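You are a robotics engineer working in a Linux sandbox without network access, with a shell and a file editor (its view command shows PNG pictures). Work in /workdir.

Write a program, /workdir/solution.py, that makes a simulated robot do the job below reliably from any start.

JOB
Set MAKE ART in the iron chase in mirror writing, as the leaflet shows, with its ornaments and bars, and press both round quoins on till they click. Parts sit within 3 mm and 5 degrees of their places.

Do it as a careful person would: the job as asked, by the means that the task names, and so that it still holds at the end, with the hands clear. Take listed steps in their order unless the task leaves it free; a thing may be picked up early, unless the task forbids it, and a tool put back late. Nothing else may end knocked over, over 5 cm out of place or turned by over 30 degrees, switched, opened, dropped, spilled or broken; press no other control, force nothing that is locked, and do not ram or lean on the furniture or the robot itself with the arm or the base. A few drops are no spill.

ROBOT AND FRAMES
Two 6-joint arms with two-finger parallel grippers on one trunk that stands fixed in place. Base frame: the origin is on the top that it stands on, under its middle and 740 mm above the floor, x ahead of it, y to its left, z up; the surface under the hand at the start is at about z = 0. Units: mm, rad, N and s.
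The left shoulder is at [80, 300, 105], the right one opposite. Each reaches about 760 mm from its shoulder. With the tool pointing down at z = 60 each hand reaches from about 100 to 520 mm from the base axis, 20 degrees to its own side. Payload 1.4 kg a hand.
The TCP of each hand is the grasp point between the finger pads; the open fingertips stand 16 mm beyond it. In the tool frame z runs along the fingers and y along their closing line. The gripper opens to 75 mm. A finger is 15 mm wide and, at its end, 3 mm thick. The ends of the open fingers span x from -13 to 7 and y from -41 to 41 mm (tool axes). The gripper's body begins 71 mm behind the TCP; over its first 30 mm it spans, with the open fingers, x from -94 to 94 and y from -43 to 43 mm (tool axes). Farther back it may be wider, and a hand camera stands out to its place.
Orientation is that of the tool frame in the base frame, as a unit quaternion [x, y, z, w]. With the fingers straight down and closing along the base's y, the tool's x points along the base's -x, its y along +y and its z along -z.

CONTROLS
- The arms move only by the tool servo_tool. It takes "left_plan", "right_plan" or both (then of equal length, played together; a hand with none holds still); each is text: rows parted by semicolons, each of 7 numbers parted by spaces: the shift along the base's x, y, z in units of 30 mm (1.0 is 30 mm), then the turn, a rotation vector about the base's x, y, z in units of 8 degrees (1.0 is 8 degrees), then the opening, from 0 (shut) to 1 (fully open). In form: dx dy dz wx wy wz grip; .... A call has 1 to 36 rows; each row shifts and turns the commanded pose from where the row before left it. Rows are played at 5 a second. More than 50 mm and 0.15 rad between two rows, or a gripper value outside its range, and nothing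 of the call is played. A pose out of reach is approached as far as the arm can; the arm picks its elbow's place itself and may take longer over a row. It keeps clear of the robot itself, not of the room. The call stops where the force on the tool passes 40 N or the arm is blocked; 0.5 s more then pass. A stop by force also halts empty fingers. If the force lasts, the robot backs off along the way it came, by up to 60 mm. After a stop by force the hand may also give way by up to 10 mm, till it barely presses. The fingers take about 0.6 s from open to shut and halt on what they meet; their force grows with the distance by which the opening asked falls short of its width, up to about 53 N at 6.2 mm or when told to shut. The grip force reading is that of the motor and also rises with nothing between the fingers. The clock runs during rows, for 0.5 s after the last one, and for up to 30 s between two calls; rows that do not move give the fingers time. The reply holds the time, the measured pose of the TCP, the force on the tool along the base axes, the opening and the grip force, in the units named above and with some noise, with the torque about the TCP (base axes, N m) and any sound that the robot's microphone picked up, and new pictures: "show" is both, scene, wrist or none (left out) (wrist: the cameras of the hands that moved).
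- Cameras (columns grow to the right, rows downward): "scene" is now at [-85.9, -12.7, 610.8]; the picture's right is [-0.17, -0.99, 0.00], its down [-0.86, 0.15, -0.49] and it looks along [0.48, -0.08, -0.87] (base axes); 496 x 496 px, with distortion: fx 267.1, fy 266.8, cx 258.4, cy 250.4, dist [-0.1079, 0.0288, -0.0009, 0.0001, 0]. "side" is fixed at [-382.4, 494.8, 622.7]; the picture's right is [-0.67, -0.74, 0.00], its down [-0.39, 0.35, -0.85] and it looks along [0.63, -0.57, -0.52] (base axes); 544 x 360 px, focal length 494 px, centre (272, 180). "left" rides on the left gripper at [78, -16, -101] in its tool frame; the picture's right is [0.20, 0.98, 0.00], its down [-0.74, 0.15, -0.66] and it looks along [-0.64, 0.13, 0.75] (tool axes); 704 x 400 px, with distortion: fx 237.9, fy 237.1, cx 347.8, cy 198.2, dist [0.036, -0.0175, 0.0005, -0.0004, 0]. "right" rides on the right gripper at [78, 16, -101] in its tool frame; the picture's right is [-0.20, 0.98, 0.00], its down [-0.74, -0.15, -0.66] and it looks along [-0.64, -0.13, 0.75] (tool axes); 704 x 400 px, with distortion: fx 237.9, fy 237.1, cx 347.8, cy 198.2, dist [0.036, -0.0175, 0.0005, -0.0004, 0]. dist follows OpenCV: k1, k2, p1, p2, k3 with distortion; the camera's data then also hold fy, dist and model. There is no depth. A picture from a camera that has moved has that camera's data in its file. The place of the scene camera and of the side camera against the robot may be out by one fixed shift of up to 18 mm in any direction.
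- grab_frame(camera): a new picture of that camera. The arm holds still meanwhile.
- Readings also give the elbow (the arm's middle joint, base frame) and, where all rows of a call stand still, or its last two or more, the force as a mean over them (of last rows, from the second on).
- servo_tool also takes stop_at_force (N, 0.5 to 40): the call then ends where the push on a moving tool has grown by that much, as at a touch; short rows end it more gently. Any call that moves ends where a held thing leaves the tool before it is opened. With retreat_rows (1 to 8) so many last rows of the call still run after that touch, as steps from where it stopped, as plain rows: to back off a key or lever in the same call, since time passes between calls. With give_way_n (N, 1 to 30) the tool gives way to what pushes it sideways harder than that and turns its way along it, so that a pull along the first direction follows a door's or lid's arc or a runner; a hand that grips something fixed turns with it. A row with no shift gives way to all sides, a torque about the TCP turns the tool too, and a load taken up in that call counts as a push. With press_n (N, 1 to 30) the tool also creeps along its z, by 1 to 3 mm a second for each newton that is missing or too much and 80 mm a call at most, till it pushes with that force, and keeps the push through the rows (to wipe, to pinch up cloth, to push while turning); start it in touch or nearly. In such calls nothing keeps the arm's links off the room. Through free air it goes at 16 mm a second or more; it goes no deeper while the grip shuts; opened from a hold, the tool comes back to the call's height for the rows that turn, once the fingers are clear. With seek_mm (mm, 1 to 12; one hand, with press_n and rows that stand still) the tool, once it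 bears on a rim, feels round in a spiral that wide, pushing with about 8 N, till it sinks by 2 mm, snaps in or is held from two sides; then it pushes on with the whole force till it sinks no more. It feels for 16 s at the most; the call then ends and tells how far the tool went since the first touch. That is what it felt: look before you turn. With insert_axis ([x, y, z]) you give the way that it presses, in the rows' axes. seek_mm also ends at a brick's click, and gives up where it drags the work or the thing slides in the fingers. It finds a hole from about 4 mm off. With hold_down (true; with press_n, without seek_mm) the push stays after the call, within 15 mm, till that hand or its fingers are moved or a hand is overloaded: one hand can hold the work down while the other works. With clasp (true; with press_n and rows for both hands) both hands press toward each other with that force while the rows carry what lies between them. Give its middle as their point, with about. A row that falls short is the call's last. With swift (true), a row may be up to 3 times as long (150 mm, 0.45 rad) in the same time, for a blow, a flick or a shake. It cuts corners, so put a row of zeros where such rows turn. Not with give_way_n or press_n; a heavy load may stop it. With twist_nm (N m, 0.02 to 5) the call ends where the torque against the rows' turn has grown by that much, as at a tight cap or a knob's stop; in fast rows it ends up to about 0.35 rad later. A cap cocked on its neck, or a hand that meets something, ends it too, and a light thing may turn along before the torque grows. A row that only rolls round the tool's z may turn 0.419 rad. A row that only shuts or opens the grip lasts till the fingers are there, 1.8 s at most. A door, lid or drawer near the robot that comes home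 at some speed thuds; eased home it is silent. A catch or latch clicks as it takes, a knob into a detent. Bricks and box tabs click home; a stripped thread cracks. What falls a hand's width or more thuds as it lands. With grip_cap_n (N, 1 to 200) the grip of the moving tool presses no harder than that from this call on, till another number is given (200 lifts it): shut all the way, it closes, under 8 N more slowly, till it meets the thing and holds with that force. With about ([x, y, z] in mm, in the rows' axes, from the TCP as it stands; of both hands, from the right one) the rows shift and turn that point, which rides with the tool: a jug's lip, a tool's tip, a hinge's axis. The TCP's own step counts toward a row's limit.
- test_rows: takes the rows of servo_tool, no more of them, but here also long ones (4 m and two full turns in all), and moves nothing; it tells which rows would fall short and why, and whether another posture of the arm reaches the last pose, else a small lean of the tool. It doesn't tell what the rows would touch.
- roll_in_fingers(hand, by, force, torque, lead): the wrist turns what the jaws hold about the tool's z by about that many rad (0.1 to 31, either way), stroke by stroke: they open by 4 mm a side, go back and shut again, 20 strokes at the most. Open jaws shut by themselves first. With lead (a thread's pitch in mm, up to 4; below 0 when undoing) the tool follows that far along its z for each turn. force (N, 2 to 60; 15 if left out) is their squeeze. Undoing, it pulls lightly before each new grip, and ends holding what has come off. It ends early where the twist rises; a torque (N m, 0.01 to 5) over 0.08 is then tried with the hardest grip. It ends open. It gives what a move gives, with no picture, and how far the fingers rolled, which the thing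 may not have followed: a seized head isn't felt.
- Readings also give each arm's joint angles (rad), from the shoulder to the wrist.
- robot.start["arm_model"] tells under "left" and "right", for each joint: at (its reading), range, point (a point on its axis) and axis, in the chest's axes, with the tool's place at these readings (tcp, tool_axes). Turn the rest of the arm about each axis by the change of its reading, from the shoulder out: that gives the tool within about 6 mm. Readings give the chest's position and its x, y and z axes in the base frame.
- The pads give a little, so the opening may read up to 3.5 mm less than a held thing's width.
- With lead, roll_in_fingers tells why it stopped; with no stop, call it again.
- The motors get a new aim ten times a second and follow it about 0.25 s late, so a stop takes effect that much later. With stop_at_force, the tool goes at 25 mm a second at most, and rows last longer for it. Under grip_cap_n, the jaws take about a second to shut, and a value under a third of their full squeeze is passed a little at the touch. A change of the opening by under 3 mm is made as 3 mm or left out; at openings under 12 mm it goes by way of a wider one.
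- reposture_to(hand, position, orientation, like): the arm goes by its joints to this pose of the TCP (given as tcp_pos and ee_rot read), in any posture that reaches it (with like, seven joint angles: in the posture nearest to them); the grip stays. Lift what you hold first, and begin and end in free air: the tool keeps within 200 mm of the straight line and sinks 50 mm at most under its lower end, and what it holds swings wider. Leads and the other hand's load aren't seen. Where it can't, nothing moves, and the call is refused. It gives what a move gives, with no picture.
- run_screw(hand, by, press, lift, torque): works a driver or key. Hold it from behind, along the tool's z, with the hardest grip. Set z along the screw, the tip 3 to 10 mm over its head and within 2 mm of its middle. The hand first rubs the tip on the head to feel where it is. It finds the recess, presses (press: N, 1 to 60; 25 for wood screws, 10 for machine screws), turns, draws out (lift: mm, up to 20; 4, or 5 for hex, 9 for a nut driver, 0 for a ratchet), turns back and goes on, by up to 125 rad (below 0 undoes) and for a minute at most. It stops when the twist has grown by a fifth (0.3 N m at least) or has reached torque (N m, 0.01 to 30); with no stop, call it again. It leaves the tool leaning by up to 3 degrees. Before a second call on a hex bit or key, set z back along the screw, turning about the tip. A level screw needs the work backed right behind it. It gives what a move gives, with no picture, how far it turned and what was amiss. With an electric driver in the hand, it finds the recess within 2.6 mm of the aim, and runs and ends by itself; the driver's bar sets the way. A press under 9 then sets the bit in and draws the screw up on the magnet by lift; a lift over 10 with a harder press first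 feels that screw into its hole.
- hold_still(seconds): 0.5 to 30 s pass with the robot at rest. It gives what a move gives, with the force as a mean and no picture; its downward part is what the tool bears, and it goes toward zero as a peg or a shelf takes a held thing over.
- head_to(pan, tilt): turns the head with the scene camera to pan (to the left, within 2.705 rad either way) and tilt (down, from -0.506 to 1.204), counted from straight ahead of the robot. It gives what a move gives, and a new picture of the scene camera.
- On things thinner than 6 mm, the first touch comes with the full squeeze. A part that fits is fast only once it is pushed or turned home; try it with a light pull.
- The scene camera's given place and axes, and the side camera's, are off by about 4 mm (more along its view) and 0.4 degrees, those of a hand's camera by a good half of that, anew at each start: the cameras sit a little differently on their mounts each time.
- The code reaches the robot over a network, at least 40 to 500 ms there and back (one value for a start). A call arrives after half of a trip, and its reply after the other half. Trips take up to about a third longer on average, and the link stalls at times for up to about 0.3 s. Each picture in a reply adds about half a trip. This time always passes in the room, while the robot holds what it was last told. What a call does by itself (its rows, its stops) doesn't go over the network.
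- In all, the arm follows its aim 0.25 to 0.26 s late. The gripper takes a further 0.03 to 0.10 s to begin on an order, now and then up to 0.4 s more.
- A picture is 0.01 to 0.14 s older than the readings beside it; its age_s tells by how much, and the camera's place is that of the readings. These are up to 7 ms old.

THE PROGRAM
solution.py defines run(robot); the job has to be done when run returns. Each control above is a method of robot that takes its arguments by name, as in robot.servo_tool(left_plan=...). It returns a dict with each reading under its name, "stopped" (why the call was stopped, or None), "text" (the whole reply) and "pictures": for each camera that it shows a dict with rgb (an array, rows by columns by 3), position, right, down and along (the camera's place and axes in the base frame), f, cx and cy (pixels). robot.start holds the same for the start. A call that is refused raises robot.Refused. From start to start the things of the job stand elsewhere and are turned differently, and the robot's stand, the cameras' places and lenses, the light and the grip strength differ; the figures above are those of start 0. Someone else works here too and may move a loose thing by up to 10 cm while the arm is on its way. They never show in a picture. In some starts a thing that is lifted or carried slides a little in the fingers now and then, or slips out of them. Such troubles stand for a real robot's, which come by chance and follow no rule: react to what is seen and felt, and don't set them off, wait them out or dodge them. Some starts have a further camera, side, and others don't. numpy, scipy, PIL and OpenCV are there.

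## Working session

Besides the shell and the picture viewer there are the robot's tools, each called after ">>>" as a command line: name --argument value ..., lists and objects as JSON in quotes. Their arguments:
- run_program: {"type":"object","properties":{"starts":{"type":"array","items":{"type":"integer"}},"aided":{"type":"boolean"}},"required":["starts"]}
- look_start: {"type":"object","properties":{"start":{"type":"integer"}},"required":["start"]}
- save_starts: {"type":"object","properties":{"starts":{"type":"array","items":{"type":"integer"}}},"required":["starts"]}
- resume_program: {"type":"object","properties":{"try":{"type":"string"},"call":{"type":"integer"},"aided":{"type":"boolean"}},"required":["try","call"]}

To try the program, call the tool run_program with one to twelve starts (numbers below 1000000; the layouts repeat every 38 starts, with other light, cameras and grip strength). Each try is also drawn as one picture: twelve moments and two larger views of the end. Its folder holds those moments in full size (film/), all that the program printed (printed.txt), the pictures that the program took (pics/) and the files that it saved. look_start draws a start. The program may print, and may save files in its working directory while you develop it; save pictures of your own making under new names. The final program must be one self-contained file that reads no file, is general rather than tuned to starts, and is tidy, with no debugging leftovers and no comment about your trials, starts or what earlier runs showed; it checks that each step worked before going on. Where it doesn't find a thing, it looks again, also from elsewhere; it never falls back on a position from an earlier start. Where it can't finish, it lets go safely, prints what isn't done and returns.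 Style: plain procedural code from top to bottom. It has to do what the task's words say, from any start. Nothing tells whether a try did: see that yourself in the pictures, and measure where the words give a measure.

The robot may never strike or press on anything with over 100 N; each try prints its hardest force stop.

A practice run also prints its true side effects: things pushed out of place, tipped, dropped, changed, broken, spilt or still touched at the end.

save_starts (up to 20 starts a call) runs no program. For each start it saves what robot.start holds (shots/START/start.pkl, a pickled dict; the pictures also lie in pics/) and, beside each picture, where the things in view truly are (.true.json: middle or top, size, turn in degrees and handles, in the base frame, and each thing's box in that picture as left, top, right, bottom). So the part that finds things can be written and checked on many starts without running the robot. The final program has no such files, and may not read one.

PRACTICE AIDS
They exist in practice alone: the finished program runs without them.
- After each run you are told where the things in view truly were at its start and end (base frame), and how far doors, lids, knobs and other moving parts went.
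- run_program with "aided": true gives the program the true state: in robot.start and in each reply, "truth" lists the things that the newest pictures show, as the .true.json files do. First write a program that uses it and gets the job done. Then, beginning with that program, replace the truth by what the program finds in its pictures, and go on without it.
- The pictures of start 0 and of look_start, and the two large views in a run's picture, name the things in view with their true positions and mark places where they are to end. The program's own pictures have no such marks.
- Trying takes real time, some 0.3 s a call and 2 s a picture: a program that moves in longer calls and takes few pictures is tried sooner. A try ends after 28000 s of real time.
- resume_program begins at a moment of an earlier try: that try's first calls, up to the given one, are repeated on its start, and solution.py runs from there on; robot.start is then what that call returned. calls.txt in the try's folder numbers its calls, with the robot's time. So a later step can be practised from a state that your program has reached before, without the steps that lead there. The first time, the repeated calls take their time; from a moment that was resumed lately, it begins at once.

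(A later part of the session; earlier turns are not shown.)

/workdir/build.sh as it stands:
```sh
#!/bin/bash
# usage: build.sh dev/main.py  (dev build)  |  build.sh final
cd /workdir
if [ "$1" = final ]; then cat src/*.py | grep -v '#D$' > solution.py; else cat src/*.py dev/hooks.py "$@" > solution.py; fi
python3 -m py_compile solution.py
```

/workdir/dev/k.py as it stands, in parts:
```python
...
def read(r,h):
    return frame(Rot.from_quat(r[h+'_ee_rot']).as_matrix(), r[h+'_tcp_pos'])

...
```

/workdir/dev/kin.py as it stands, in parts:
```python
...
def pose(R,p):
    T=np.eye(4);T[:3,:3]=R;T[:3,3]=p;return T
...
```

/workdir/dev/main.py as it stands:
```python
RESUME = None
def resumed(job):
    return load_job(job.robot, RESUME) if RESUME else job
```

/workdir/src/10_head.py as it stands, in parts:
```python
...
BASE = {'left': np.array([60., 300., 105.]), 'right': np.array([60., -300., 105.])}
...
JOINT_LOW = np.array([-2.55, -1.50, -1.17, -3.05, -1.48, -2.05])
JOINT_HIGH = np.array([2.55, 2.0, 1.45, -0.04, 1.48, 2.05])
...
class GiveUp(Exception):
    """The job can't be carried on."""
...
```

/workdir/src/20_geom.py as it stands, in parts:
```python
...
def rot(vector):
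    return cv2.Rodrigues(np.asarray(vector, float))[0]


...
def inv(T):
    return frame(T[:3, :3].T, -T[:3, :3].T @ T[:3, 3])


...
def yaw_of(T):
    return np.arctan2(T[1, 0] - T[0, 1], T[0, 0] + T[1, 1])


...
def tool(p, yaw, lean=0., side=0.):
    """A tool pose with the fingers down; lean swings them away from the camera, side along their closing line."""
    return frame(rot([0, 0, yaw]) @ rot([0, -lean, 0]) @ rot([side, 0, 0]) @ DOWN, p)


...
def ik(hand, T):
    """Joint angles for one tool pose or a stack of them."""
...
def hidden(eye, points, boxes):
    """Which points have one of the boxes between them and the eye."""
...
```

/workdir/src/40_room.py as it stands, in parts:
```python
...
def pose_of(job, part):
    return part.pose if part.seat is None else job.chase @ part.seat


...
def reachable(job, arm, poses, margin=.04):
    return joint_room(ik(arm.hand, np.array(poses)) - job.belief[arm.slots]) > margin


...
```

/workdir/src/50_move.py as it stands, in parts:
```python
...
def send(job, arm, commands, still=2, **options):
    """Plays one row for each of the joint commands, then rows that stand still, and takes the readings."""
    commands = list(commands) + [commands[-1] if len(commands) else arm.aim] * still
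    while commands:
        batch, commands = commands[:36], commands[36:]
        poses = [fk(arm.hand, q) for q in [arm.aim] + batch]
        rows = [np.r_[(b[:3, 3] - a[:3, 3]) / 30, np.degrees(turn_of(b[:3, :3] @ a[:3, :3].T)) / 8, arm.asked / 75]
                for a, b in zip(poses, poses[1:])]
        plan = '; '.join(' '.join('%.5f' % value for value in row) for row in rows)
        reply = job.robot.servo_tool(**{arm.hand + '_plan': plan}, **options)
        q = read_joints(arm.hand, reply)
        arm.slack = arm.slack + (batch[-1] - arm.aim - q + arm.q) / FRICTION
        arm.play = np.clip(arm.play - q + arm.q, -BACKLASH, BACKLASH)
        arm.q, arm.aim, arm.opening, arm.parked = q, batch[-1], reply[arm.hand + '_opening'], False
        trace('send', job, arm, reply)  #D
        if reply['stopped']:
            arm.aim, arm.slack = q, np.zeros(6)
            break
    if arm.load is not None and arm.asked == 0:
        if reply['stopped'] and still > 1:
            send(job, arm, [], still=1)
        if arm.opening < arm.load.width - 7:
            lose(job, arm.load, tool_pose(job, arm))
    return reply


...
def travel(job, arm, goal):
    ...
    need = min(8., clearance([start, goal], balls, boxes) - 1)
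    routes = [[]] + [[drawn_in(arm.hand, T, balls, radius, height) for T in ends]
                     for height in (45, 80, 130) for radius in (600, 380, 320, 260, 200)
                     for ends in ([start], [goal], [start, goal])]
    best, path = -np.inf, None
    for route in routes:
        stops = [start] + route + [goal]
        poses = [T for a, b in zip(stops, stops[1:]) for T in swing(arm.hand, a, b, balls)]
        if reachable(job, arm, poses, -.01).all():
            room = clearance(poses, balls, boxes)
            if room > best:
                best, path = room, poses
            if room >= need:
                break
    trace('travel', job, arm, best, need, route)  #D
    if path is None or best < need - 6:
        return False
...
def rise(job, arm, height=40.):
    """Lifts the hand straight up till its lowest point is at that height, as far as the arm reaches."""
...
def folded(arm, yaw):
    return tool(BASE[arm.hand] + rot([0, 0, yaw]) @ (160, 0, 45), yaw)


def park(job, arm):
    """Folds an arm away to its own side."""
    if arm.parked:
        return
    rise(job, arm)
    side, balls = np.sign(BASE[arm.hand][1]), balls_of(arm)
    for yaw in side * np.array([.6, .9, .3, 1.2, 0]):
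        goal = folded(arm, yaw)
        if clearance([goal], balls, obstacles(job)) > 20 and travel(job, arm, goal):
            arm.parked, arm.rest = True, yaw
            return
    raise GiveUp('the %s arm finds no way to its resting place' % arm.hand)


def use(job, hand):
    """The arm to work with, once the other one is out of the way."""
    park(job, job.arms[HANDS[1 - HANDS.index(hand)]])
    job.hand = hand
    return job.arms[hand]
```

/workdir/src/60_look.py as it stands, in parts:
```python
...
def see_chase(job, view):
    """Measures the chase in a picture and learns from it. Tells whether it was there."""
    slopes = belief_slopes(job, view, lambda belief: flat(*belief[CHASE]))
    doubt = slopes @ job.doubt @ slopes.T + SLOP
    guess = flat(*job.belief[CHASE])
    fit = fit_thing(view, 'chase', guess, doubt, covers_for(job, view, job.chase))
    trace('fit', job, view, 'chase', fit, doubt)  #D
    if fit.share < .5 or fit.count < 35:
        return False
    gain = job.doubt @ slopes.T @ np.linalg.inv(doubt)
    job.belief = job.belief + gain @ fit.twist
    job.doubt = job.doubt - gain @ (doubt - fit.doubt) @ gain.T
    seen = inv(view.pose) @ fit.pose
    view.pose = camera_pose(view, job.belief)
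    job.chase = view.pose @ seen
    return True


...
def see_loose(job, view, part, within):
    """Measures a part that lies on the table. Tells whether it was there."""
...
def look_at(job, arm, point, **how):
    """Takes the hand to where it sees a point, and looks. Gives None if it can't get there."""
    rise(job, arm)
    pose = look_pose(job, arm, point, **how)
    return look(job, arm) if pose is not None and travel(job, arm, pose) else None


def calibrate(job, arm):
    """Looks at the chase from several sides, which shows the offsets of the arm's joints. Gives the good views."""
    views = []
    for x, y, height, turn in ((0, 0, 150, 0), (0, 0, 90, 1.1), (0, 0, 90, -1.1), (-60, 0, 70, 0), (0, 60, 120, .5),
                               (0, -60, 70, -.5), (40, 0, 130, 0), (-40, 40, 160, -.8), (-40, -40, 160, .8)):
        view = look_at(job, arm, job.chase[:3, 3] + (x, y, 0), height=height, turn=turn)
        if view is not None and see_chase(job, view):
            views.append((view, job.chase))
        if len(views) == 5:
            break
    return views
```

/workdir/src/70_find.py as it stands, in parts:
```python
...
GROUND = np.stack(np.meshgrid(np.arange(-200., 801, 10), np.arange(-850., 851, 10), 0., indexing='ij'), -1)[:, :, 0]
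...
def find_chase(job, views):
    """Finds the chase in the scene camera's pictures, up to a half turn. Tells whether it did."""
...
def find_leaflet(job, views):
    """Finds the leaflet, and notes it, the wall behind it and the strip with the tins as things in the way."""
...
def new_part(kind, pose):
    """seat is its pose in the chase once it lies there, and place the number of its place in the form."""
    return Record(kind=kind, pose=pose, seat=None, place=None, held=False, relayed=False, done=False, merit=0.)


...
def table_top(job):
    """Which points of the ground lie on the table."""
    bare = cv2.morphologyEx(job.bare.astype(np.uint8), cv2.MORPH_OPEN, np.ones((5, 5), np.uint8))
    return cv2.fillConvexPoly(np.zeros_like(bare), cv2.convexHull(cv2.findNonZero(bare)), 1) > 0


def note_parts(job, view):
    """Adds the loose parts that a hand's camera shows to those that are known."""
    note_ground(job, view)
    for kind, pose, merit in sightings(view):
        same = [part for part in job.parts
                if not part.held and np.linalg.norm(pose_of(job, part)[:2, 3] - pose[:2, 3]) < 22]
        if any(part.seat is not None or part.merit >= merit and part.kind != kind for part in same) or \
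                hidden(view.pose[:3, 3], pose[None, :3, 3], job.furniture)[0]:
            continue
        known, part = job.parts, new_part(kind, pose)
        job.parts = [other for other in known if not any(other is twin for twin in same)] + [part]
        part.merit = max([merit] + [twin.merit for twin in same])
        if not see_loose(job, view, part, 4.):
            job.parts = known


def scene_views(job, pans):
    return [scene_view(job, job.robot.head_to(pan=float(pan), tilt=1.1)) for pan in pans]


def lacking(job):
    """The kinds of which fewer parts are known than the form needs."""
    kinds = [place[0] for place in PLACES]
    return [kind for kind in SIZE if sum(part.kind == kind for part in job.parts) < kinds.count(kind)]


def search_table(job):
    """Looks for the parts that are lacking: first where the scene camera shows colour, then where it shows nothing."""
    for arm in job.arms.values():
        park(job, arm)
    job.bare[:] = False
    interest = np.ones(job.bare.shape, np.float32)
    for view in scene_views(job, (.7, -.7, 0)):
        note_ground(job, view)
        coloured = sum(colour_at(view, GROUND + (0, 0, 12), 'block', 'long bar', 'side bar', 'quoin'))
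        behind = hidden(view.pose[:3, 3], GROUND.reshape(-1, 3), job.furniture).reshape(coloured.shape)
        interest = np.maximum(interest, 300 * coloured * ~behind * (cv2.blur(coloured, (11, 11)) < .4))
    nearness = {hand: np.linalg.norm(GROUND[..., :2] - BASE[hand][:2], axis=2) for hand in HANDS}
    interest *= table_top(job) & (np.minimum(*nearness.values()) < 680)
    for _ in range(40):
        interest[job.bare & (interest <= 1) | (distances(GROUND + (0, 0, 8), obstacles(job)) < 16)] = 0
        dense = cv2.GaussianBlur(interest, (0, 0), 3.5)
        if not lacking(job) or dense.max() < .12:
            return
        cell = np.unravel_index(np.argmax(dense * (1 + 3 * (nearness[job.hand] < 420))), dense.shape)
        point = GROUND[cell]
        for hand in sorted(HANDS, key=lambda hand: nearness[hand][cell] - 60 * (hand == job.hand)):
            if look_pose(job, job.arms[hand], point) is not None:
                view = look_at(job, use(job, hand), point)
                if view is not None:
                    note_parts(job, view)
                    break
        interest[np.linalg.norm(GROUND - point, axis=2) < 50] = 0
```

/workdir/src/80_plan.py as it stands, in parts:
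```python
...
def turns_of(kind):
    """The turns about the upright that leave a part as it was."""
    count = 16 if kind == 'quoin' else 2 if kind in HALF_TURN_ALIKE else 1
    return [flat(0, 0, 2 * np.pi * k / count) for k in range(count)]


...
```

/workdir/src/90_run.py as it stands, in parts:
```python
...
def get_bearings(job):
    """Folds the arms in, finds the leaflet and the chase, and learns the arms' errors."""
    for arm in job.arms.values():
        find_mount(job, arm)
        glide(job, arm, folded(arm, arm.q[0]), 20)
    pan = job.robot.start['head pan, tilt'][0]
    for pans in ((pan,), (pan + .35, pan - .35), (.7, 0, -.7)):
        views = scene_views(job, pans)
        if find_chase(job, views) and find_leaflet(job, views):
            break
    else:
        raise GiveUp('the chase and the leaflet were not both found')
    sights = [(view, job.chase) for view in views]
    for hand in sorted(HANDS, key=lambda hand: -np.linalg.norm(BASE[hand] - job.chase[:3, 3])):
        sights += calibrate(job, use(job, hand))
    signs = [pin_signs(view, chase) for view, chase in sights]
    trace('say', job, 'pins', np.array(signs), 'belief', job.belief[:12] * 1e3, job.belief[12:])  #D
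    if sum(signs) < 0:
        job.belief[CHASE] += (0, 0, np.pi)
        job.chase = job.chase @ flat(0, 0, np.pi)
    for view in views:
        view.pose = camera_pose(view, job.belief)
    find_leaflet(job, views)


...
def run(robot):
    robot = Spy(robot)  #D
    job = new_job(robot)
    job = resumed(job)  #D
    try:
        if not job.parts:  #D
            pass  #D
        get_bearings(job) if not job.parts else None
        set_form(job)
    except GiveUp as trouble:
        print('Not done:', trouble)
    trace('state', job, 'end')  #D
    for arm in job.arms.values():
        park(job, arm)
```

```bash
cd /workdir && ls runs/014_start29 && cut -c1-230 runs/014_start29/trace.txt | grep -v '  send' | head -150; tail -8 runs/014_start29/trace.txt | cut -c1-250
```

```text
calls.txt
film
film.png
npics.txt
pics
printed.txt
solution.py
state_0045.pkl
trace.txt
views.pkl
[7 11s]  look #3 scene
[7 11s] chase found [317.73 -97.43   1.58] 2.0
[7 11s]  fit chase share 0.99 466 d [-1.92 -5.46  7.23  4.15  0.91 -4.4 ] sd [0.29 0.89 1.27 4.04 5.55 3.89] at [312.25 -95.54   7.23] -89.96
[7 11s] leaflet found [ 507.61 -103.25   -1.59] 1.2486676
[7 11s]  travel right 84.68 8.0 0
[8 16s]  travel left 91.16 8.0 0
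[10 21s]  look #4 left
[10 21s]  fit chase share 0.97 396 d [  9.05 -10.67   2.97  -5.78 -39.26   4.87] sd [0.14 0.11 0.32 3.92 3.12 1.7 ] at [ 301.34 -105.28    2.97] -89.68
[10 21s]  travel left 70.16 8.0 0
[12 26s]  look #5 left
[12 26s]  fit chase share 0.99 336 d [ 1.55 -1.39  0.23 -0.15 -3.37  0.74] sd [0.12 0.11 0.14 1.84 3.01 1.43] at [304.95 -91.55   0.23] -89.86
[12 26s]  travel left 59.2 8.0 0
[14 33s]  look #6 left
[14 33s]  fit chase share 0.03 10 d [ 0.02 -0.03  0.01  0.11 -0.06 -0.1 ] sd [0.86 0.78 0.72 5.1  5.6  3.77] at [306.51 -89.91   0.01] -90.0
[14 33s]  travel left 39.42 8.0 0
[16 38s]  look #7 left
[16 38s]  fit chase share 0.11 39 d [-2.02 -0.63 -0.44 -1.44  0.83  1.53] sd [0.28 0.86 0.53 4.83 5.04 3.43] at [305.91 -87.87  -0.44] -89.91
[16 38s]  travel left 44.53 8.0 0
[18 42s]  look #8 left
[18 42s]  fit chase share 0.02 8 d [-0.73 -0.15 -0.23  0.22 -0.43  0.62] sd [0.58 1.   0.87 5.17 5.23 3.8 ] at [306.39 -89.16  -0.23] -89.96
[18 42s]  travel left 43.72 8.0 0
[20 47s]  look #9 left
[20 47s]  fit chase share 0.11 27 d [-0.5  -1.26 -0.5  -3.74  2.42 -0.21] sd [0.69 0.77 0.63 5.31 5.08 3.78] at [305.28 -89.39  -0.5 ] -90.01
[20 47s]  travel left 55.23 8.0 0
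[22 51s]  look #10 left
[22 51s]  fit chase share 0.02 8 d [-0.01  0.02  0.01  0.07 -0.07  0.03] sd [0.72 0.77 0.7  5.19 5.07 3.8 ] at [306.56 -89.88   0.01] -89.99
[22 51s]  travel left 99.38 8.0 0
[24 55s]  look #11 left
[24 55s]  fit chase share 0.07 32 d [-2.67  0.24 -1.45 -3.21  5.74  0.88] sd [0.62 0.74 0.69 5.16 4.61 3.74] at [306.78 -87.22  -1.45] -89.94
[24 55s]  travel left 71.17 8.0 0
[26 61s]  look #12 left
[26 61s]  fit chase share 0.1 47 d [-1.72  0.24  0.04  0.07  0.14  0.74] sd [0.45 0.91 0.65 4.74 6.04 3.73] at [306.78 -88.17   0.04] -89.95
[26 61s]  travel left 84.68 8.0 0
[27 68s]  travel right 88.65 8.0 0
[29 74s]  look #13 right
[29 74s]  fit chase share 0.3 86 d [ -37.67  -63.98    1.58 -123.13   69.99   19.74] sd [ 3.44  2.61  4.8  17.62 16.11 10.08] at [242.56 -52.22   1.58] -88.86
[29 74s]  travel right 59.08 8.0 0
[31 78s]  look #14 right
[31 78s]  fit chase share 0.45 123 d [  -0.59  -66.79    3.21 -123.    -15.7   -26.37] sd [ 8.16  0.18  0.86 15.01 18.86  4.04] at [239.75 -89.3    3.21] -91.51
[31 78s]  travel right 57.28 8.0 0
[33 85s]  look #15 right
[33 85s]  fit chase share 0.27 59 d [ -23.27  -63.01    0.6  -148.63   43.13    4.94] sd [ 3.68  2.96  4.98 17.81 22.6  13.65] at [243.53 -66.62   0.6 ] -89.71
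[33 85s]  travel right 38.82 8.0 0
[35 90s]  look #16 right
[35 90s]  fit chase share 0.12 44 d [ -10.    -65.04  -16.12 -171.3    12.91    2.87] sd [ 2.11  4.83  4.91 21.02 14.7  15.11] at [241.5  -79.89 -16.12] -89.83
[35 90s]  travel right 49.33 8.0 0
[37 94s]  look #17 right
[37 94s]  fit chase share 0.39 101 d [-38.18 -66.82   5.89 -93.35  69.62  -4.42] sd [ 2.24  0.28  0.51 15.79 16.35  6.38] at [239.71 -51.72   5.89] -90.25
[37 94s]  travel right 38.67 8.0 0
[39 100s]  look #18 right
[39 100s]  fit chase share 0.36 104 d [-13.79   8.05  -6.07  10.41   5.64 -25.13] sd [ 0.33  0.92  0.66  7.59 10.29  5.66] at [314.59 -76.1   -6.07] -91.43
[39 100s]  travel right 47.35 8.0 0
[41 104s]  look #19 right
[41 104s]  fit chase share 0.55 127 d [ -33.45  -67.94    8.66 -131.28   51.32   -2.52] sd [ 2.77  1.27  3.63 17.97 17.04  7.34] at [238.6  -56.45   8.66] -90.14
[41 104s]  travel right 109.86 8.0 0
[43 108s]  look #20 right
[43 108s]  fit chase share 0.22 96 d [  0.86   3.95   7.63  46.98 -15.79 -23.7 ] sd [0.94 0.84 0.95 5.25 7.01 5.72] at [305.58 -93.05   7.63] -91.6
[43 108s]  travel right 101.04 8.0 0
[45 114s]  look #21 right
[45 114s]  fit chase share 0.17 73 d [ 0.61  4.18  0.35 28.26 -6.03 -3.51] sd [1.07 0.72 1.25 8.93 5.94 4.37] at [305.81 -92.81   0.35] -90.44
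[45 114s] pins [0.17 0.25 0.13 0.  ] belief [   1.38    2.44    2.22   26.24   22.19  -16.66  -78.36    5.51   -5.05  -76.73 -118.52   76.64] [ -7.65   3.67  -5.18   0.     0.    -0.   301.63 -92.18  -1.58]
[45 114s] leaflet found [496.67 -99.94  -1.6 ] 1.2381451
[45 114s] STATE 0 M
[45 114s]  travel right 84.68 8.0 0
[47 122s]  look #22 scene
[48 124s]  look #23 scene
[49 125s]  look #24 scene
[49 125s]  travel right 84.61 8.0 0
[51 130s]  look #25 right
[51 130s]  fit side bar share 0.68 98 d [  2.64  -3.23  -2.33   2.27  -5.8  -13.4 ] sd [ 0.61  1.56  2.01 15.7  10.78 10.29] at [ 411.46 -358.48   -2.33] 25.8
[51 130s]  fit A share 0.33 52 d [ 0.02 -3.36  2.16 -5.86  0.11  8.36] sd [ 1.01  3.38  2.76 11.75 13.62 16.46] at [397.31 -27.42   2.16] 157.98
[51 130s]  travel right 29.89 8.0 0
[53 136s]  look #26 right
[53 136s]  fit M share 0.74 158 d [  0.52   1.52   0.02   8.54  -5.68 -79.06] sd [ 0.31  0.77  1.25 12.53  9.69  9.15] at [135.45 -93.81   0.02] -57.03
[53 136s]  fit quoin share 0.79 50 d [-0.32  0.07  0.33 -0.53 -1.77 -0.54] sd [  2.01   0.33   2.09  10.85  14.95 133.61] at [ 227.82 -142.6     0.33] 16.65
[53 136s]  travel right 29.87 8.0 0
[55 140s]  look #27 right
[55 140s]  fit M share 0.7 154 d [ 0.2   0.1  -1.57  2.26  0.27 44.94] sd [ 0.31  0.47  1.07 15.72 13.42  7.65] at [ 140.58 -107.59   -1.57] -57.42
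[55 140s]  fit quoin share 0.8 48 d [-0.41  0.45 -1.22  1.77  2.48  1.28] sd [  1.37   0.3    1.87  11.57  15.66 133.61] at [ 230.02 -157.42   -1.22] -20.32
[55 140s]  travel right 74.45 8.0 0
[57 145s]  look #28 right
[57 145s]  fit long bar share 0.98 179 d [  4.91  -0.42  -2.79 -34.57  -3.07   2.02] sd [ 1.46  0.19  1.78 13.58 10.02  2.72] at [ 439.84 -284.29   -2.79] 5.01
[57 145s]  fit side bar share 0.66 101 d [-0.29  1.1   0.68 -2.83  1.11  6.2 ] sd [ 0.75  1.08  1.75 18.47 13.1  10.38] at [ 393.59 -351.18    0.68] 28.46
[57 145s]  fit quoin share 0.75 52 d [ 0.23 -0.21  1.7   0.89  7.02 -1.39] sd [  3.03   0.32   2.32  11.34  14.11 133.58] at [ 350.2 -532.2    1.7] 112.44
[57 145s]  travel right 28.0 8.0 0
[59 149s]  look #29 right
[59 149s]  fit quoin share 0.36 25 d [-2.07 -1.26 -1.38 -4.81  4.89 -1.68] sd [  1.68   0.34   2.71  14.01  15.72 133.75] at [ 171.81 -233.16   -1.38] 39.16
[59 149s]  travel right 42.69 8.0 0
[60 152s] TEXT servo_tool ['right hand out of reach, approached as far as the arm can: row 7 (row 7: joint 4 at its end (1 is at the shoulder); short by 9.0 mm and 0.035 rad)']
[60 152s]  travel left 85.4 8.0 0
[62 157s]  look #30 left
[62 157s]  fit diamond share 0.9 125 d [ 0.29 -0.66 -0.62 -0.06 -2.2   8.04] sd [ 0.41  0.31  1.18  6.98  6.2  10.76] at [253.17  80.55  -0.62] -7.04
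[62 157s]  fit tree share 0.95 135 d [  0.05   1.62  -0.54  -0.29   0.58 -34.36] sd [0.22 0.69 1.06 6.65 5.38 6.21] at [291.32 225.12  -0.54] -31.97
[62 157s]  fit A share 0.96 155 d [ 0.52 -0.31  0.35 -0.31  0.44  2.02] sd [0.17 0.81 0.92 6.34 6.61 7.72] at [365.31 187.15   0.35] -74.88
[62 157s]  fit K share 0.97 176 d [  0.02   0.4    0.44  -1.21   0.1  -36.79] sd [0.51 0.44 0.78 5.71 5.98 6.84] at [122.84 -38.62   0.44] -69.61
[62 157s]  fit M share 0.99 212 d [ 0.26 -1.21 -0.61  0.01  0.77 47.21] sd [0.52 0.77 0.73 5.03 5.42 7.74] at [  72.05 -123.6    -0.61] -57.3
[62 157s]  fit quoin share 0.8 55 d [-1.04 -0.86 -0.04  0.03 -0.55  0.67] sd [  1.98   0.32   1.38   6.77   6.82 133.5 ] at [ 157.14 -171.97   -0.04] 84.74
[62 157s]  travel left 91.01 8.0 0
[64 162s]  look #31 left
[64 162s]  fit A share 0.98 166 d [ 0.   -0.09  0.71  0.74  0.29  5.03] sd [0.16 0.45 0.71 6.11 6.22 6.24] at [365.11 187.83   0.71] -74.71
[64 162s]  fit A share 0.99 191 d [-0.22 -0.94  0.03  1.48  0.39 29.78] sd [0.59 0.17 0.84 6.1  6.21 8.88] at [368.76  70.14   0.03] 159.21
[64 162s]  travel left 88.19 8.0 0
[66 167s]  look #32 left
[66 167s]  fit A share 0.97 188 d [ 0.98  0.88 -1.53  1.92  3.14  5.68] sd [0.57 0.38 0.91 6.03 6.09 7.57] at [358.34 188.77  -1.53] -74.67
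[66 167s]  fit tree share 0.9 128 d [  0.5    0.24  -0.97   0.52  -0.23 -20.96] sd [0.41 0.26 1.1  6.7  6.16 9.64] at [284.29 225.45  -0.97] -31.2
[66 167s]  fit T share 0.89 158 d [ -0.72   0.53  -0.49   1.71  -0.43 -14.83] sd [ 0.25  0.3   0.97  6.31  6.16 10.01] at [308.54 329.93  -0.49] 74.15
[66 167s]  fit A share 0.99 185 d [-2.8   3.27 -2.94 -3.45 -1.57 40.25] sd [0.77 0.62 0.84 5.2  5.98 7.43] at [361.57  71.41  -2.94] 159.81
[66 167s]  travel left 63.5 8.0 0
[68 172s]  look #33 left
[68 172s]  fit tree share 0.93 130 d [  0.24  -0.36  -0.31   0.07  -0.24 -34.83] sd [ 1.04  0.55  1.2   6.64  6.5  13.44] at [291.22 222.38  -0.31] -32.0
[68 172s]  fit diamond share 0.94 128 d [ 0.96 -0.14 -1.21 -0.2  -0.37 15.49] sd [ 1.2   0.87  1.38  6.76  6.68 18.99] at [253.12  78.55  -1.21] -6.61
[68 172s]  fit A share 0.97 181 d [ 0.02  0.18 -0.01  0.76  0.53 -2.96] sd [ 0.67  1.38  1.16  6.43  6.36 10.84] at [364.86 185.34  -0.01] -75.17
[68 172s]  fit T share 0.95 163 d [ -0.04   0.84   0.39  -0.55  -0.7  -17.49] sd [0.62 0.85 0.9  5.93 6.11 8.14] at [315.87 327.99   0.39] 74.0
[68 172s]  fit R share 0.92 165 d [  0.12  -1.02   0.87   0.41   2.18 -57.31] sd [0.35 0.24 0.96 6.34 6.26 7.72] at [128.19 170.06   0.87] -85.78
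[68 172s]  travel left 59.22 8.0 0
[70 178s]  look #34 left
[70 178s]  fit T share 0.96 164 d [  0.12  -0.66  -1.17   0.08  -0.1  -27.99] sd [ 0.55  1.11  1.32  6.62  6.69 12.91] at [308.47 328.71  -1.17] 73.4
[70 178s]  fit E share 0.92 181 d [ -0.42  -0.05   2.6   -1.48   0.85 -25.94] sd [0.19 0.18 0.87 6.09 6.29 7.  ] at [143.88 315.33   2.6 ] -16.49
[70 178s]  fit diamond share 0.97 133 d [ 1.57 -2.54 -2.06  2.89 -0.58 18.54] sd [0.91 1.15 1.28 5.95 6.38 9.76] at [247.52  81.55  -2.06] -6.44
[70 178s]  fit A share 0.96 176 d [-3.39  2.   -1.91 -2.55 -1.69 32.44] sd [ 1.74  0.59  1.21  6.08  6.3  11.96] at [359.66  72.12  -1.91] 159.36
[70 178s]  travel left 64.74 8.0 0
[71 182s]  travel right 2.85 8.0 2
[73 192s]  look #35 right
[73 192s]  travel right 3.58 8.0 2
[75 201s]  look #36 right
[75 201s]  fit long bar share 0.63 112 d [-9.5   1.29  2.02 -9.97  9.61  1.68] sd [ 0.95  0.58  2.05 14.5  11.54  4.33] at [ 450.11 -283.4     2.02] 2.01
[75 201s]  fit side bar share 0.65 96 d [  5.84  -4.01  -4.35   5.86 -10.26  21.71] sd [ 0.63  1.03  1.31 14.6  10.66  9.68] at [ 417.11 -354.55   -4.35] 25.5
[75 201s]  travel right 18.1 8.0 1
[77 211s]  look #37 right
[77 211s]  travel right 34.92 8.0 0
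[79 220s]  travel left 7.14 8.0 2
[82 233s]  look #38 left
[82 233s]  travel left 26.15 8.0 0
[84 237s]  look #39 left
[84 237s]  fit K share 0.91 162 d [ -2.17  -1.85   1.71   0.41  -2.46 -42.7 ] sd [ 1.7   0.63  1.08  6.11  6.24 12.15] at [123.92 -49.37   1.71] -69.95
[84 237s]  travel left 46.64 8.0 0
[86 241s]  look #40 left
[86 241s]  fit R share 0.99 168 d [  0.02  -0.43   0.74   1.91   0.5  -57.97] sd [ 0.65  1.32  1.19  6.38  6.35 10.34] at [127.93 165.74   0.74] -85.82
[86 241s]  travel left 11.23 8.0 1
[87 249s]  travel right 19.43 8.0 0
[88 252s] TEXT servo_tool ['right hand out of reach, approached as far as the arm can: row 9 (row 9: joint 4 at its end (1 is at the shoulder); short by 8.0 mm and 0.105 rad)']
[89 253s]  travel right 73.94 8.0 0
[86 241s]  fit R share 0.99 168 d [  0.02  -0.43   0.74   1.91   0.5  -57.97] sd [ 0.65  1.32  1.19  6.38  6.35 10.34] at [127.93 165.74   0.74] -85.82
[86 241s]  travel left 11.23 8.0 1
[87 249s]   send left [190.69 389.6  148.4 ] lag [ 8. -3. -7.  2.  1. -9.] sl [ 1.3 -0.7 -1.8  1.4  0.7 -0.1] F [0.17, -1.06, -2.28] open 74.9 0.0
[87 249s]  travel right 19.43 8.0 0
[88 252s] TEXT servo_tool ['right hand out of reach, approached as far as the arm can: row 9 (row 9: joint 4 at its end (1 is at the shoulder); short by 8.0 mm and 0.105 rad)']
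[88 252s]   send right [ 141.41 -420.88  142.91] lag [-1483.   -92.   261.   -85.  -484. -1444.] sl [-327.7   -8.7   27.6  -13.4  -74.3 -205.9] F None open 74.9 0.0
[89 253s]   send right [ 141.4  -420.88  142.81] lag [-1483.   -92.   261.   -85.  -484. -1444.] sl [-327.7   -8.7   27.5  -13.4  -74.3 -205.9] F [2.14, -0.96, 1.54] open 74.9 0.1
[89 253s]  travel right 73.94 8.0 0
```

View /workdir/runs/014_start29/film.png

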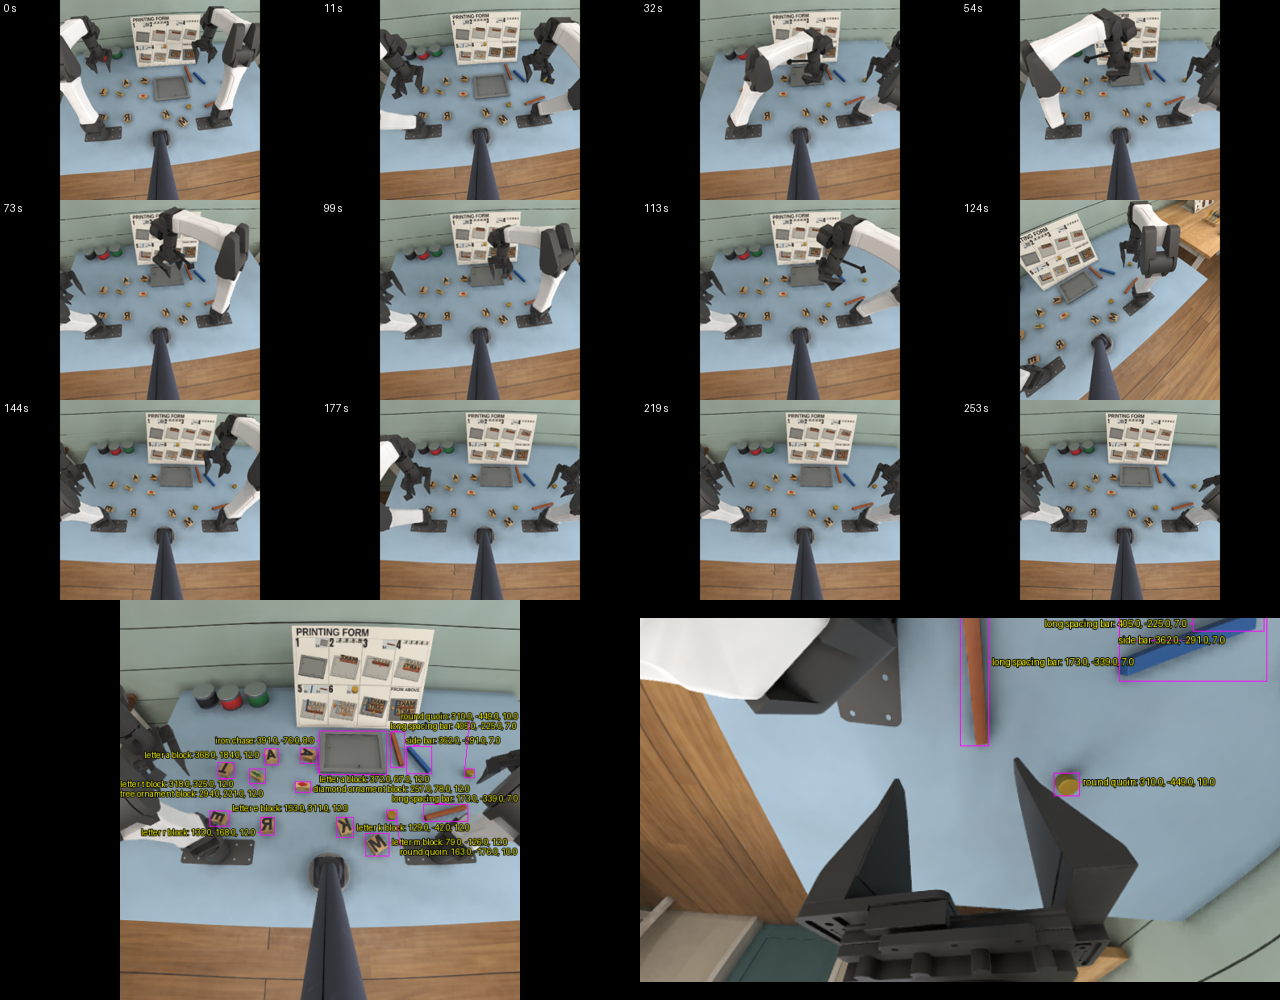

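```bash
cd /workdir && grep '  send' runs/014_start29/trace.txt | cut -c1-200 | awk 'NR>=48' ; sed -n '58,62p;86,92p' runs/014_start29/calls.txt | cut -c1-600
```

```text
[54 139s]   send right [117.19 -49.01 128.34] lag [ -0.   9. -13.  11.   3.  -0.] sl [-1.   0.7 -1.4  1.5  0.6  0.5] F [-1.41, -3.77, -1.96] open 74.9 0.1
[55 140s]   send right [117.19 -49.01 128.44] lag [ -0.   9. -12.  11.   3.  -0.] sl [-1.   1.  -1.  -1.1  0.6  1. ] F [-1.13, -2.55, -1.17] open 74.9 0.0
[56 144s]   send right [ 318.32 -299.23  129.41] lag [ -6.   8. -15.  15.   3.   3.] sl [-2.3  0.9 -1.3 -0.5  0.6  1.5] F [-3.98, 0.18, -2.05] open 74.9 0.1
[57 145s]   send right [ 318.32 -299.23  129.51] lag [ -6.   8. -15.  14.   3.   3.] sl [-1.   1.  -1.   0.9 -1.  -1. ] F [-2.52, 0.69, -1.55] open 74.9 0.0
[58 148s]   send right [ 165.59 -318.83   96.45] lag [-15. -14.   9.  13.   6.  13.] sl [-3.  -0.8  1.5  0.7 -0.6  0.4] F [2.26, 0.9, 1.67] open 74.9 0.1
[59 149s]   send right [ 165.59 -318.83   96.45] lag [-13. -14.   9.  13.   6.  13.] sl [-1. -1.  1. -1.  1.  1.] F [1.86, 1.22, 0.98] open 74.9 0.1
[60 152s]   send right [ 186.44 -383.18  143.58] lag [-35.  27. -52.  30.  -6.   3.] sl [-5.8  2.4 -5.1  1.6 -0.8 -0.4] F None open 74.9 0.2
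[61 156s]   send left [245.1   78.47 128.47] lag [-4. 16. -8.  3.  0. -9.] sl [-2.8  0.8 -1.4  1.3  0.8  0.6] F [-2.37, 2.7, -1.71] open 74.9 0.1
[62 157s]   send left [245.1   78.47 128.47] lag [-4. 16. -8.  3.  0. -9.] sl [-1.  1. -1. -1. -1. -1.] F [-1.77, 2.81, -1.22] open 74.9 0.0
[63 161s]   send left [337.86  95.22 127.19] lag [  5.  15. -18.  -2.   2.  -1.] sl [ 1.   0.9 -2.  -1.7 -0.8  0.1] F [-2.93, 1.84, -1.87] open 74.9 0.1
[64 162s]   send left [337.97  95.13 127.19] lag [  5.  15. -17.  -2.   2.  -1.] sl [ 1.   1.  -0.9 -1.   1.   1. ] F [-2.74, 1.77, -1.35] open 74.9 0.0
[65 166s]   send left [310.08 318.01 131.51] lag [ 10.  -3.   3.   4.  -8. -12.] sl [ 2.  -0.5  1.  -0.1 -0.5 -0.5] F [2.46, -0.32, 0.7] open 74.9 0.1
[66 167s]   send left [310.07 318.08 131.41] lag [ 10.  -3.   2.   5.  -8. -10.] sl [ 1.1 -1.   1.   1.1 -1.  -0.8] F [1.87, -0.06, 0.31] open 74.9 0.1
[67 171s]   send left [126.7  175.32 131.4 ] lag [-8. -3. 10.  9.  0. -7.] sl [-3.  -0.9  1.7  1.7  0.3 -0.3] F [1.5, -1.59, 1.54] open 74.9 0.1
[68 172s]   send left [126.67 175.4  131.3 ] lag [-8. -2.  9.  9.  0. -7.] sl [-1.1 -1.   0.9  1.  -1.   1. ] F [0.99, -1.39, 1.12] open 74.9 0.1
[69 177s]   send left [184.53 314.65 130.91] lag [14. -5. 13.  0. -3. -8.] sl [ 3.9 -1.2  1.4 -0.2 -1.5  0.8] F [2.01, -0.15, 1.47] open 74.9 0.0
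[70 178s]   send left [184.53 314.65 130.81] lag [13. -5. 13.  1. -3. -8.] sl [ 1.  -1.   1.   1.1  1.  -1. ] F [1.66, -0.24, 1.22] open 74.9 0.0
[71 182s]   send left [193.97 390.58 147.6 ] lag [11.  7. -8.  9. -8. -4.] sl [ 0.4 -0.  -1.1  2.2  0.1 -0.4] F [-2.1, -1.96, -2.21] open 74.9 0.0
[72 191s]   send right [ -84.37 -121.37  129.65] lag [-0. 10.  0.  9.  2. -2.] sl [ 1.9 -0.4  2.  -0.8  0.2  0.3] F [0.51, -0.15, 1.16] open 74.9 0.0
[73 192s]   send right [ -84.37 -121.37  129.65] lag [-0. 10.  0.  9.  2. -2.] sl [ 1. -1.  1. -1. -1. -1.] F [0.26, 0.01, 1.02] open 74.9 0.1
[74 201s]   send right [ 401.78 -226.79  121.92] lag [ -9.  25. -41.  37.   6.   3.] sl [-0.9  0.2 -3.1  3.1 -0.4 -0.3] F [-3.3, -0.31, -1.74] open 74.9 0.0
[75 201s]   send right [ 401.77 -226.79  121.97] lag [ -9.  25. -30.  21.   6.   4.] sl [-1.   1.  -1.   1.   1.   1.3] F [-3.18, -0.58, -1.35] open 74.9 0.1
[76 210s]   send right [ -60.09 -181.15  134.92] lag [  6. -11.  13.  14.   2.  -3.] sl [ 2.3 -1.9  3.3 -0.1  0.4  0.2] F [-0.23, 2.62, 1.36] open 74.9 0.1
[77 211s]   send right [ -60.09 -181.15  134.82] lag [  6. -11.  12.  14.   2.  -3.] sl [ 1.  -1.   1.   1.1  1.   1. ] F [0.13, 1.97, 1.45] open 74.9 0.0
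[78 219s]   send right [ 189.4  -386.68  147.83] lag [-13.  25. -25.  16.  -7. -10.] sl [-3.2  2.  -2.8  1.3 -0.3  0. ] F None open 74.9 0.0
[79 220s]   send right [ 189.4  -386.68  147.93] lag [-13.  25. -25.  15.  -7. -10.] sl [-3.2  2.  -2.7  1.3 -0.3  0. ] F [-0.67, 1.68, -1.71] open 74.9 0.1
[80 231s]   send left [-120.13   80.44  105.3 ] lag [ 4. -2.  7.  0.  0. -5.] sl [-0.6  0.2  0.5 -0.2  0.3  0.8] F None open 74.9 0.1
[81 232s]   send left [-161.92   35.11  133.12] lag [-0. 12. -2.  1. -1. -1.] sl [-1.5  1.4 -0.4 -0.1  0.2  1.4] F [3.95, 3.81, -2.35] open 74.9 0.1
[82 233s]   send left [-161.92   35.11  133.12] lag [-0. 12. -2.  1. -1. -1.] sl [-1.  1. -1.  1.  1. -1.] F [2.93, 2.85, -2.06] open 74.9 0.0
[83 236s]   send left [-148.18  158.64  129.65] lag [ -9. -12.  16. -13.  -4.   7.] sl [-2.9 -1.   0.9 -1.1  0.4  0.2] F [-2.79, -3.38, 1.59] open 74.9 0.1
[84 237s]   send left [-148.12  158.78  130.37] lag [ -8. -16.  20. -17.  -5.   8.] sl [-0.8 -1.3  1.3 -1.5 -1.1  1. ] F [-2.21, -2.08, 1.68] open 74.9 0.0
[85 240s]   send left [-132.46  222.28  131.32] lag [  7.  -7.  21.  -0. -10.  -1.] sl [ 2.5 -0.6  1.5  0.9 -1.9 -0.2] F [-2.53, -1.73, 1.16] open 74.9 0.1
[86 241s]   send left [-132.4   222.26  131.6 ] lag [  7.  -9.  22.  -1. -10.   1.] sl [ 1.1 -1.2  1.1  0.8 -1.   1.2] F [-2.12, -1.15, 0.76] open 74.9 0.1
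[87 249s]   send left [190.69 389.6  148.4 ] lag [ 8. -3. -7.  2.  1. -9.] sl [ 1.3 -0.7 -1.8  1.4  0.7 -0.1] F [0.17, -1.06, -2.28] open 74.9 0.0
[88 252s]   send right [ 141.41 -420.88  142.91] lag [-1483.   -92.   261.   -85.  -484. -1444.] sl [-327.7   -8.7   27.6  -13.4  -74.3 -205.9] F None open 74.9 0.0
[89 253s]   send right [ 141.4  -420.88  142.81] lag [-1483.   -92.   261.   -85.  -484. -1444.] sl [-327.7   -8.7   27.5  -13.4  -74.3 -205.9] F [2.14, -0.96, 1.54] open 74.9 0.1
58 148.4 s servo_tool
59 149.3 s servo_tool
60 151.6 s servo_tool
61 156.3 s servo_tool
62 157.1 s servo_tool
86 241.4 s servo_tool
87 249.2 s servo_tool
88 251.7 s servo_tool
89 252.6 s servo_tool
```

```bash
cd /workdir && cat > /tmp/q.py <<'EOF'
exec(open('dev/lib.py').read())
s=pickle.load(open('shots/29/start.pkl','rb'))
print([j['range'] for j in s['arm_model']['right']['joints']] if 'joints' in s['arm_model']['right'] else s['arm_model']['right'])
for r,z in ((160,45),(180,45),(200,45),(160,20),(160,0),(140,20)):
  print(r,z,ik('right',tool(BASE['right']+(r,0,z),0)))
print(s['text'][:1500])
EOF
python3 /tmp/q.py
```

```text
{'at': [0.00977, 0.46024, 0.0, 1.28631, 1.42733, 1.56155, 0.0096], 'range': [[-2.58309, 3.01942], [-1.53589, 2.05949], [0.0, 0.0], [0.03491, 3.05433], [-1.53589, 1.53589], [0.03491, 3.10669], [-2.05949, 2.05949]], 'point': [[60.0, -300.0, -40.9], [80.0, -299.8, 0.0], [80.0, -299.8, 0.0], [197.2, -298.6, 236.6], [448.9, -296.2, 252.8], [486.0, -295.9, 177.6], [445.4, -295.9, 143.6]], 'axis': [[0.0, 0.0, 1.0], [-0.0097, 1.0, 0.0], [0.0, 0.0, 0.0], [-0.0097, 1.0, 0.0], [-0.0097, 1.0, 0.0], [-0.9994, -0.0097, 0.0322], [-0.0323, 0.009, -0.9994]], 'slides': [False, False, False, False, False, False, False], 'tcp': [397.2, -294.7, 14.1], 'tool_axes': [[-0.9995, -0.0001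, 0.0323], [0.0002, 1.0, 0.009], [-0.0323, 0.009, -0.9994]]}
160 45 [ 0.   -0.25  0.38 -0.12 -0.    0.  ]
180 45 [ 0.   -0.18  0.32 -0.14 -0.    0.  ]
200 45 [ 0.   -0.1   0.25 -0.15 -0.    0.  ]
160 20 [ 0.   -0.26  0.48 -0.22 -0.    0.  ]
160 0 [ 0.   -0.26  0.56 -0.3  -0.    0.  ]
140 20 [ 0.   -0.34  0.53 -0.19 -0.    0.  ]
t: 0.0
left_tcp_pos: [397.5, 295.6, 112.7]
left_ee_rot: [-0.001, 1.0, -0.004, -0.006]
left_wrist_force: [-0.3, -0.7, 0.1]
left_ft_torque: [0.03, 0.02, 0.04]
left_opening: 74.9
left_grip_force: 0.2
left_joint angles: [0.009, 0.44, 0.0, 1.337, 1.377, 1.564, 0.01]
left_elbow: [192.9, 299.0, 343.9]
right_tcp_pos: [397.3, -294.8, 119.1]
right_ee_rot: [0.0, 1.0, 0.004, -0.016]
right_wrist_force: [-0.1, 0.3, -0.5]
right_ft_torque: [0.0, -0.01, 0.01]
right_opening: 74.9
right_grip_force: 0.1
right_joint angles: [0.01, 0.461, 0.0, 1.286, 1.428, 1.562, 0.01]
right_elbow: [196.9, -299.1, 341.9]
chest position: [-0.1, -0.0, 105.0]
chest axes: [[1.0, 0.0, 0.0], [0.0, 1.0, 0.0], [0.0, 0.0, 1.0]]
head pan, tilt: [-0.115, 1.086]
```

```bash
cd /workdir && python3 - <<'EOF'
import re
def sub(f,a,b,c=1):
    s=open(f).read(); assert a in s,(f,a); open(f,'w').write(s.replace(a,b,c))
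sub('src/50_move.py',"""    commands = list(commands) + [commands[-1] if len(commands) else arm.aim] * still
""","""    commands = [np.clip(q, JOINT_LOW, JOINT_HIGH) for q in commands]
    commands += [commands[-1] if commands else arm.aim] * still
""")
sub('src/50_move.py',"""        if reply['stopped']:
            arm.aim, arm.slack = q, np.zeros(6)
""","""        reply['stopped'] = reply['stopped'] or 'out of reach' in reply['text']
        if reply['stopped']:
            arm.aim, arm.slack = q, np.zeros(6)
""")
sub('src/50_move.py',"return tool(BASE[arm.hand] + rot([0, 0, yaw]) @ (160, 0, 45), yaw)","return tool(BASE[arm.hand] + rot([0, 0, yaw]) @ (185, 0, 35), yaw, .2)")
sub('src/50_move.py',"reachable(job, arm, poses, -.01).all()","reachable(job, arm, poses, .01).all()")
sub('src/60_look.py',"    if fit.share < .5 or fit.count < 35:\n        return False\n    gain","    if fit.share < (.55 if view.arm is None else .7) or fit.count < 35:\n        return False\n    gain")
s=open('src/60_look.py').read()
i=s.index('def calibrate'); open('src/60_look.py','w').write(s[:i].rstrip('\n')+'\n\n\n')
sub('src/70_find.py','''        same = [part for part in job.parts
                if not part.held and np.linalg.norm(pose_of(job, part)[:2, 3] - pose[:2, 3]) < 22]
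        if any(part.seat is not None or part.merit >= merit and part.kind != kind for part in same) or \\
                hidden(view.pose[:3, 3], pose[None, :3, 3], job.furniture)[0]:
            continue
        known, part = job.parts, new_part(kind, pose)
        job.parts = [other for other in known if not any(other is twin for twin in same)] + [part]
        part.merit = max([merit] + [twin.merit for twin in same])
        if not see_loose(job, view, part, 4.):
            job.parts = known
''','''        twins = [part for part in job.parts
                 if not part.held and np.linalg.norm(pose_of(job, part)[:2, 3] - pose[:2, 3]) < 22]
        if any(part.seat is not None or part.merit >= merit and part.kind != kind for part in twins) or \\
                hidden(view.pose[:3, 3], pose[None, :3, 3], job.furniture)[0]:
            continue
        known, seen = job.parts, new_part(kind, pose)
        job.parts = [other for other in known if not any(other is twin for twin in twins)]
        if see_loose(job, view, seen, 4.):
            part = next((twin for twin in twins if twin.kind == kind), seen)
            turn = min(turns_of(kind), key=lambda turn: abs(yaw_of(inv(part.pose) @ seen.pose @ turn)))
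            part.pose, part.merit = seen.pose @ turn, max(merit, part.merit)
            job.parts.append(part)
        else:
            job.parts = known
''')
sub('src/70_find.py','''def lacking(job):''','''def survey(job, found):
    """Takes pictures with the scene camera, in more and more directions, till found(job, views) holds."""
    pan = job.robot.start['head pan, tilt'][0]
    for pans in ((pan,), (pan + .35, pan - .35), (.7, 0, -.7)):
        views = scene_views(job, pans)
        if found(job, views):
            return views
    raise GiveUp('the scene camera does not show the chase or the leaflet')


def find_chase_again(job):
    for arm in job.arms.values():
        park(job, arm)
    survey(job, find_chase)
    job.chase_lost = False


def calibrate(job, hand):
    """Looks at the chase from several sides, which shows the offsets of the arm's joints. Gives the good views."""
    sights = []
    for x, y, height, turn in ((0, 0, 150, 0), (0, 0, 90, 1.1), (0, 0, 90, -1.1), (-60, 0, 70, 0), (0, 60, 120, .5),
                               (0, -60, 70, -.5), (40, 0, 130, 0), (-40, 40, 160, -.8), (-40, -40, 160, .8)):
        view = look_at(job, use(job, hand), job.chase[:3, 3] + (x, y, 0), height=height, turn=turn)
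        if view is not None and see_chase(job, view):
            sights.append((view, job.chase))
        elif view is not None:
            find_chase_again(job)
        if len(sights) == 5:
            break
    return sights


def lacking(job):''')
sub('src/70_find.py',"interest *= table_top(job) & (np.minimum(*nearness.values()) < 680)","interest *= table_top(job) & (np.minimum(*nearness.values()) < 680) & (GROUND[..., 0] > -50)")
sub('src/90_run.py','''    pan = job.robot.start['head pan, tilt'][0]
    for pans in ((pan,), (pan + .35, pan - .35), (.7, 0, -.7)):
        views = scene_views(job, pans)
        if find_chase(job, views) and find_leaflet(job, views):
            break
    else:
        raise GiveUp('the chase and the leaflet were not both found')
''','''    views = survey(job, lambda job, views: find_chase(job, views) and find_leaflet(job, views))
''')
sub('src/90_run.py',"calibrate(job, use(job, hand))","calibrate(job, hand)")
sub('src/90_run.py','''    rise(job, arm)
    if arm.load is not None:
''','''    rise(job, arm)
    if job.chase_lost:
        find_chase_again(job)
    if arm.load is not None:
''')
sub('src/90_run.py','''    job = resumed(job)  #D
    try:
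        if not job.parts:  #D
            pass  #D
        get_bearings(job) if not job.parts else None
''','''    job = resumed(job)  #D
    try:
        get_bearings(job)
''')
sub('src/90_run.py','''learns the arms' errors."""
''','''learns the arms' errors."""
    if job.furniture: return  #D
''')
EOF
./build.sh dev/main.py
```

```text
(no output)
```

>>> run_program --starts '[29]'

```text
start 29: the program ran to its end; ended at 780 s after 382 calls; force stops 0; side effects: none; picture: runs/015_start29/film.png
truly, at the start (base frame, mm): iron chase middle [305.0, -94.0, 8.0], turned -90.0 degrees; letter m block middle [79.0, -126.0, 12.0], turned -57.0 degrees; letter a block middle [372.0, 67.0, 12.0], turned 160.0 degrees; letter k block middle [129.0, -42.0, 12.0], turned -70.0 degrees; letter e block middle [153.0, 311.0, 12.0], turned -16.0 degrees; diamond ornament block middle [257.0, 78.0, 12.0], turned 173.0 degrees; letter a block middle [368.0, 184.0, 12.0], turned -75.0 degrees; letter r block middle [133.0, 168.0, 12.0], turned -86.0 degrees; letter t block middle [318.0, 325.0, 12.0], turned 75.0 degrees; tree ornament block middle [294.0, 221.0, 12.0], turned -31.0 degrees; long spacing bar middle [405.0, -225.0, 7.0], turned 5.0 degrees; long spacing bar middle [173.0, -339.0, 7.0], turned -76.0 degrees; side bar middle [362.0, -291.0, 7.0], turned -152.0 degrees; round quoin middle [163.0, -176.0, 10.0], turned -60.0 degrees; round quoin middle [310.0, -449.0, 10.0], turned 150.0 degrees; ink tin middle [634.0, 370.0, 28.0], turned 0.0 degrees
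truly, at the end (base frame, mm): iron chase middle [305.0, -94.0, 8.0], turned -90.0 degrees; letter m block middle [354.0, -163.0, 17.0], turned -90.0 degrees; letter a block middle [406.0, 131.0, 12.0], turned 169.0 degrees; letter k block middle [354.0, -92.0, 17.0], turned -90.0 degrees; letter e block middle [153.0, 311.0, 12.0], turned -16.0 degrees; diamond ornament block middle [257.0, 78.0, 12.0], turned 173.0 degrees; letter a block middle [354.0, -126.0, 17.0], turned -90.0 degrees; letter r block middle [133.0, 168.0, 12.0], turned -86.0 degrees; letter t block middle [318.0, 325.0, 12.0], turned 75.0 degrees; tree ornament block middle [294.0, 221.0, 12.0], turned -31.0 degrees; long spacing bar middle [405.0, -225.0, 7.0], turned 5.0 degrees; long spacing bar middle [173.0, -339.0, 7.0], turned -76.0 degrees; side bar middle [362.0, -291.0, 7.0], turned -152.0 degrees; round quoin middle [163.0, -176.0, 10.0], turned -60.0 degrees; round quoin middle [310.0, -449.0, 10.0], turned 150.0 degrees; ink tin middle [634.0, 370.0, 28.0], turned 0.0 degrees
Trying again: lost sight of the A
Trying again: the A does not go down into the chase
Trying again: the fingers met something beside the E
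Trying again: the fingers met something beside the E
Trying again: the left hand did not get through
Trying again: the fingers met something beside the E
Trying again: the fingers met something beside the E
Trying again: the left hand did not get through
Trying again: the fingers met something beside the E
Trying again: the left hand did not get through
Trying again: the fingers met something beside the E
Trying again: the fingers met something beside the E
Trying again: the fingers met something beside the E
Trying again: the fingers met something beside the E
Trying again: the fingers met something beside the E
Trying again: the fingers met something beside the E
Trying again: the fingers met something beside the E
Trying again: the fingers met something beside the E
Trying again: the left hand did not get through
Trying again: the left hand did not get through
Trying again: the left hand did not get through
Not done: the left hand did not get through
```

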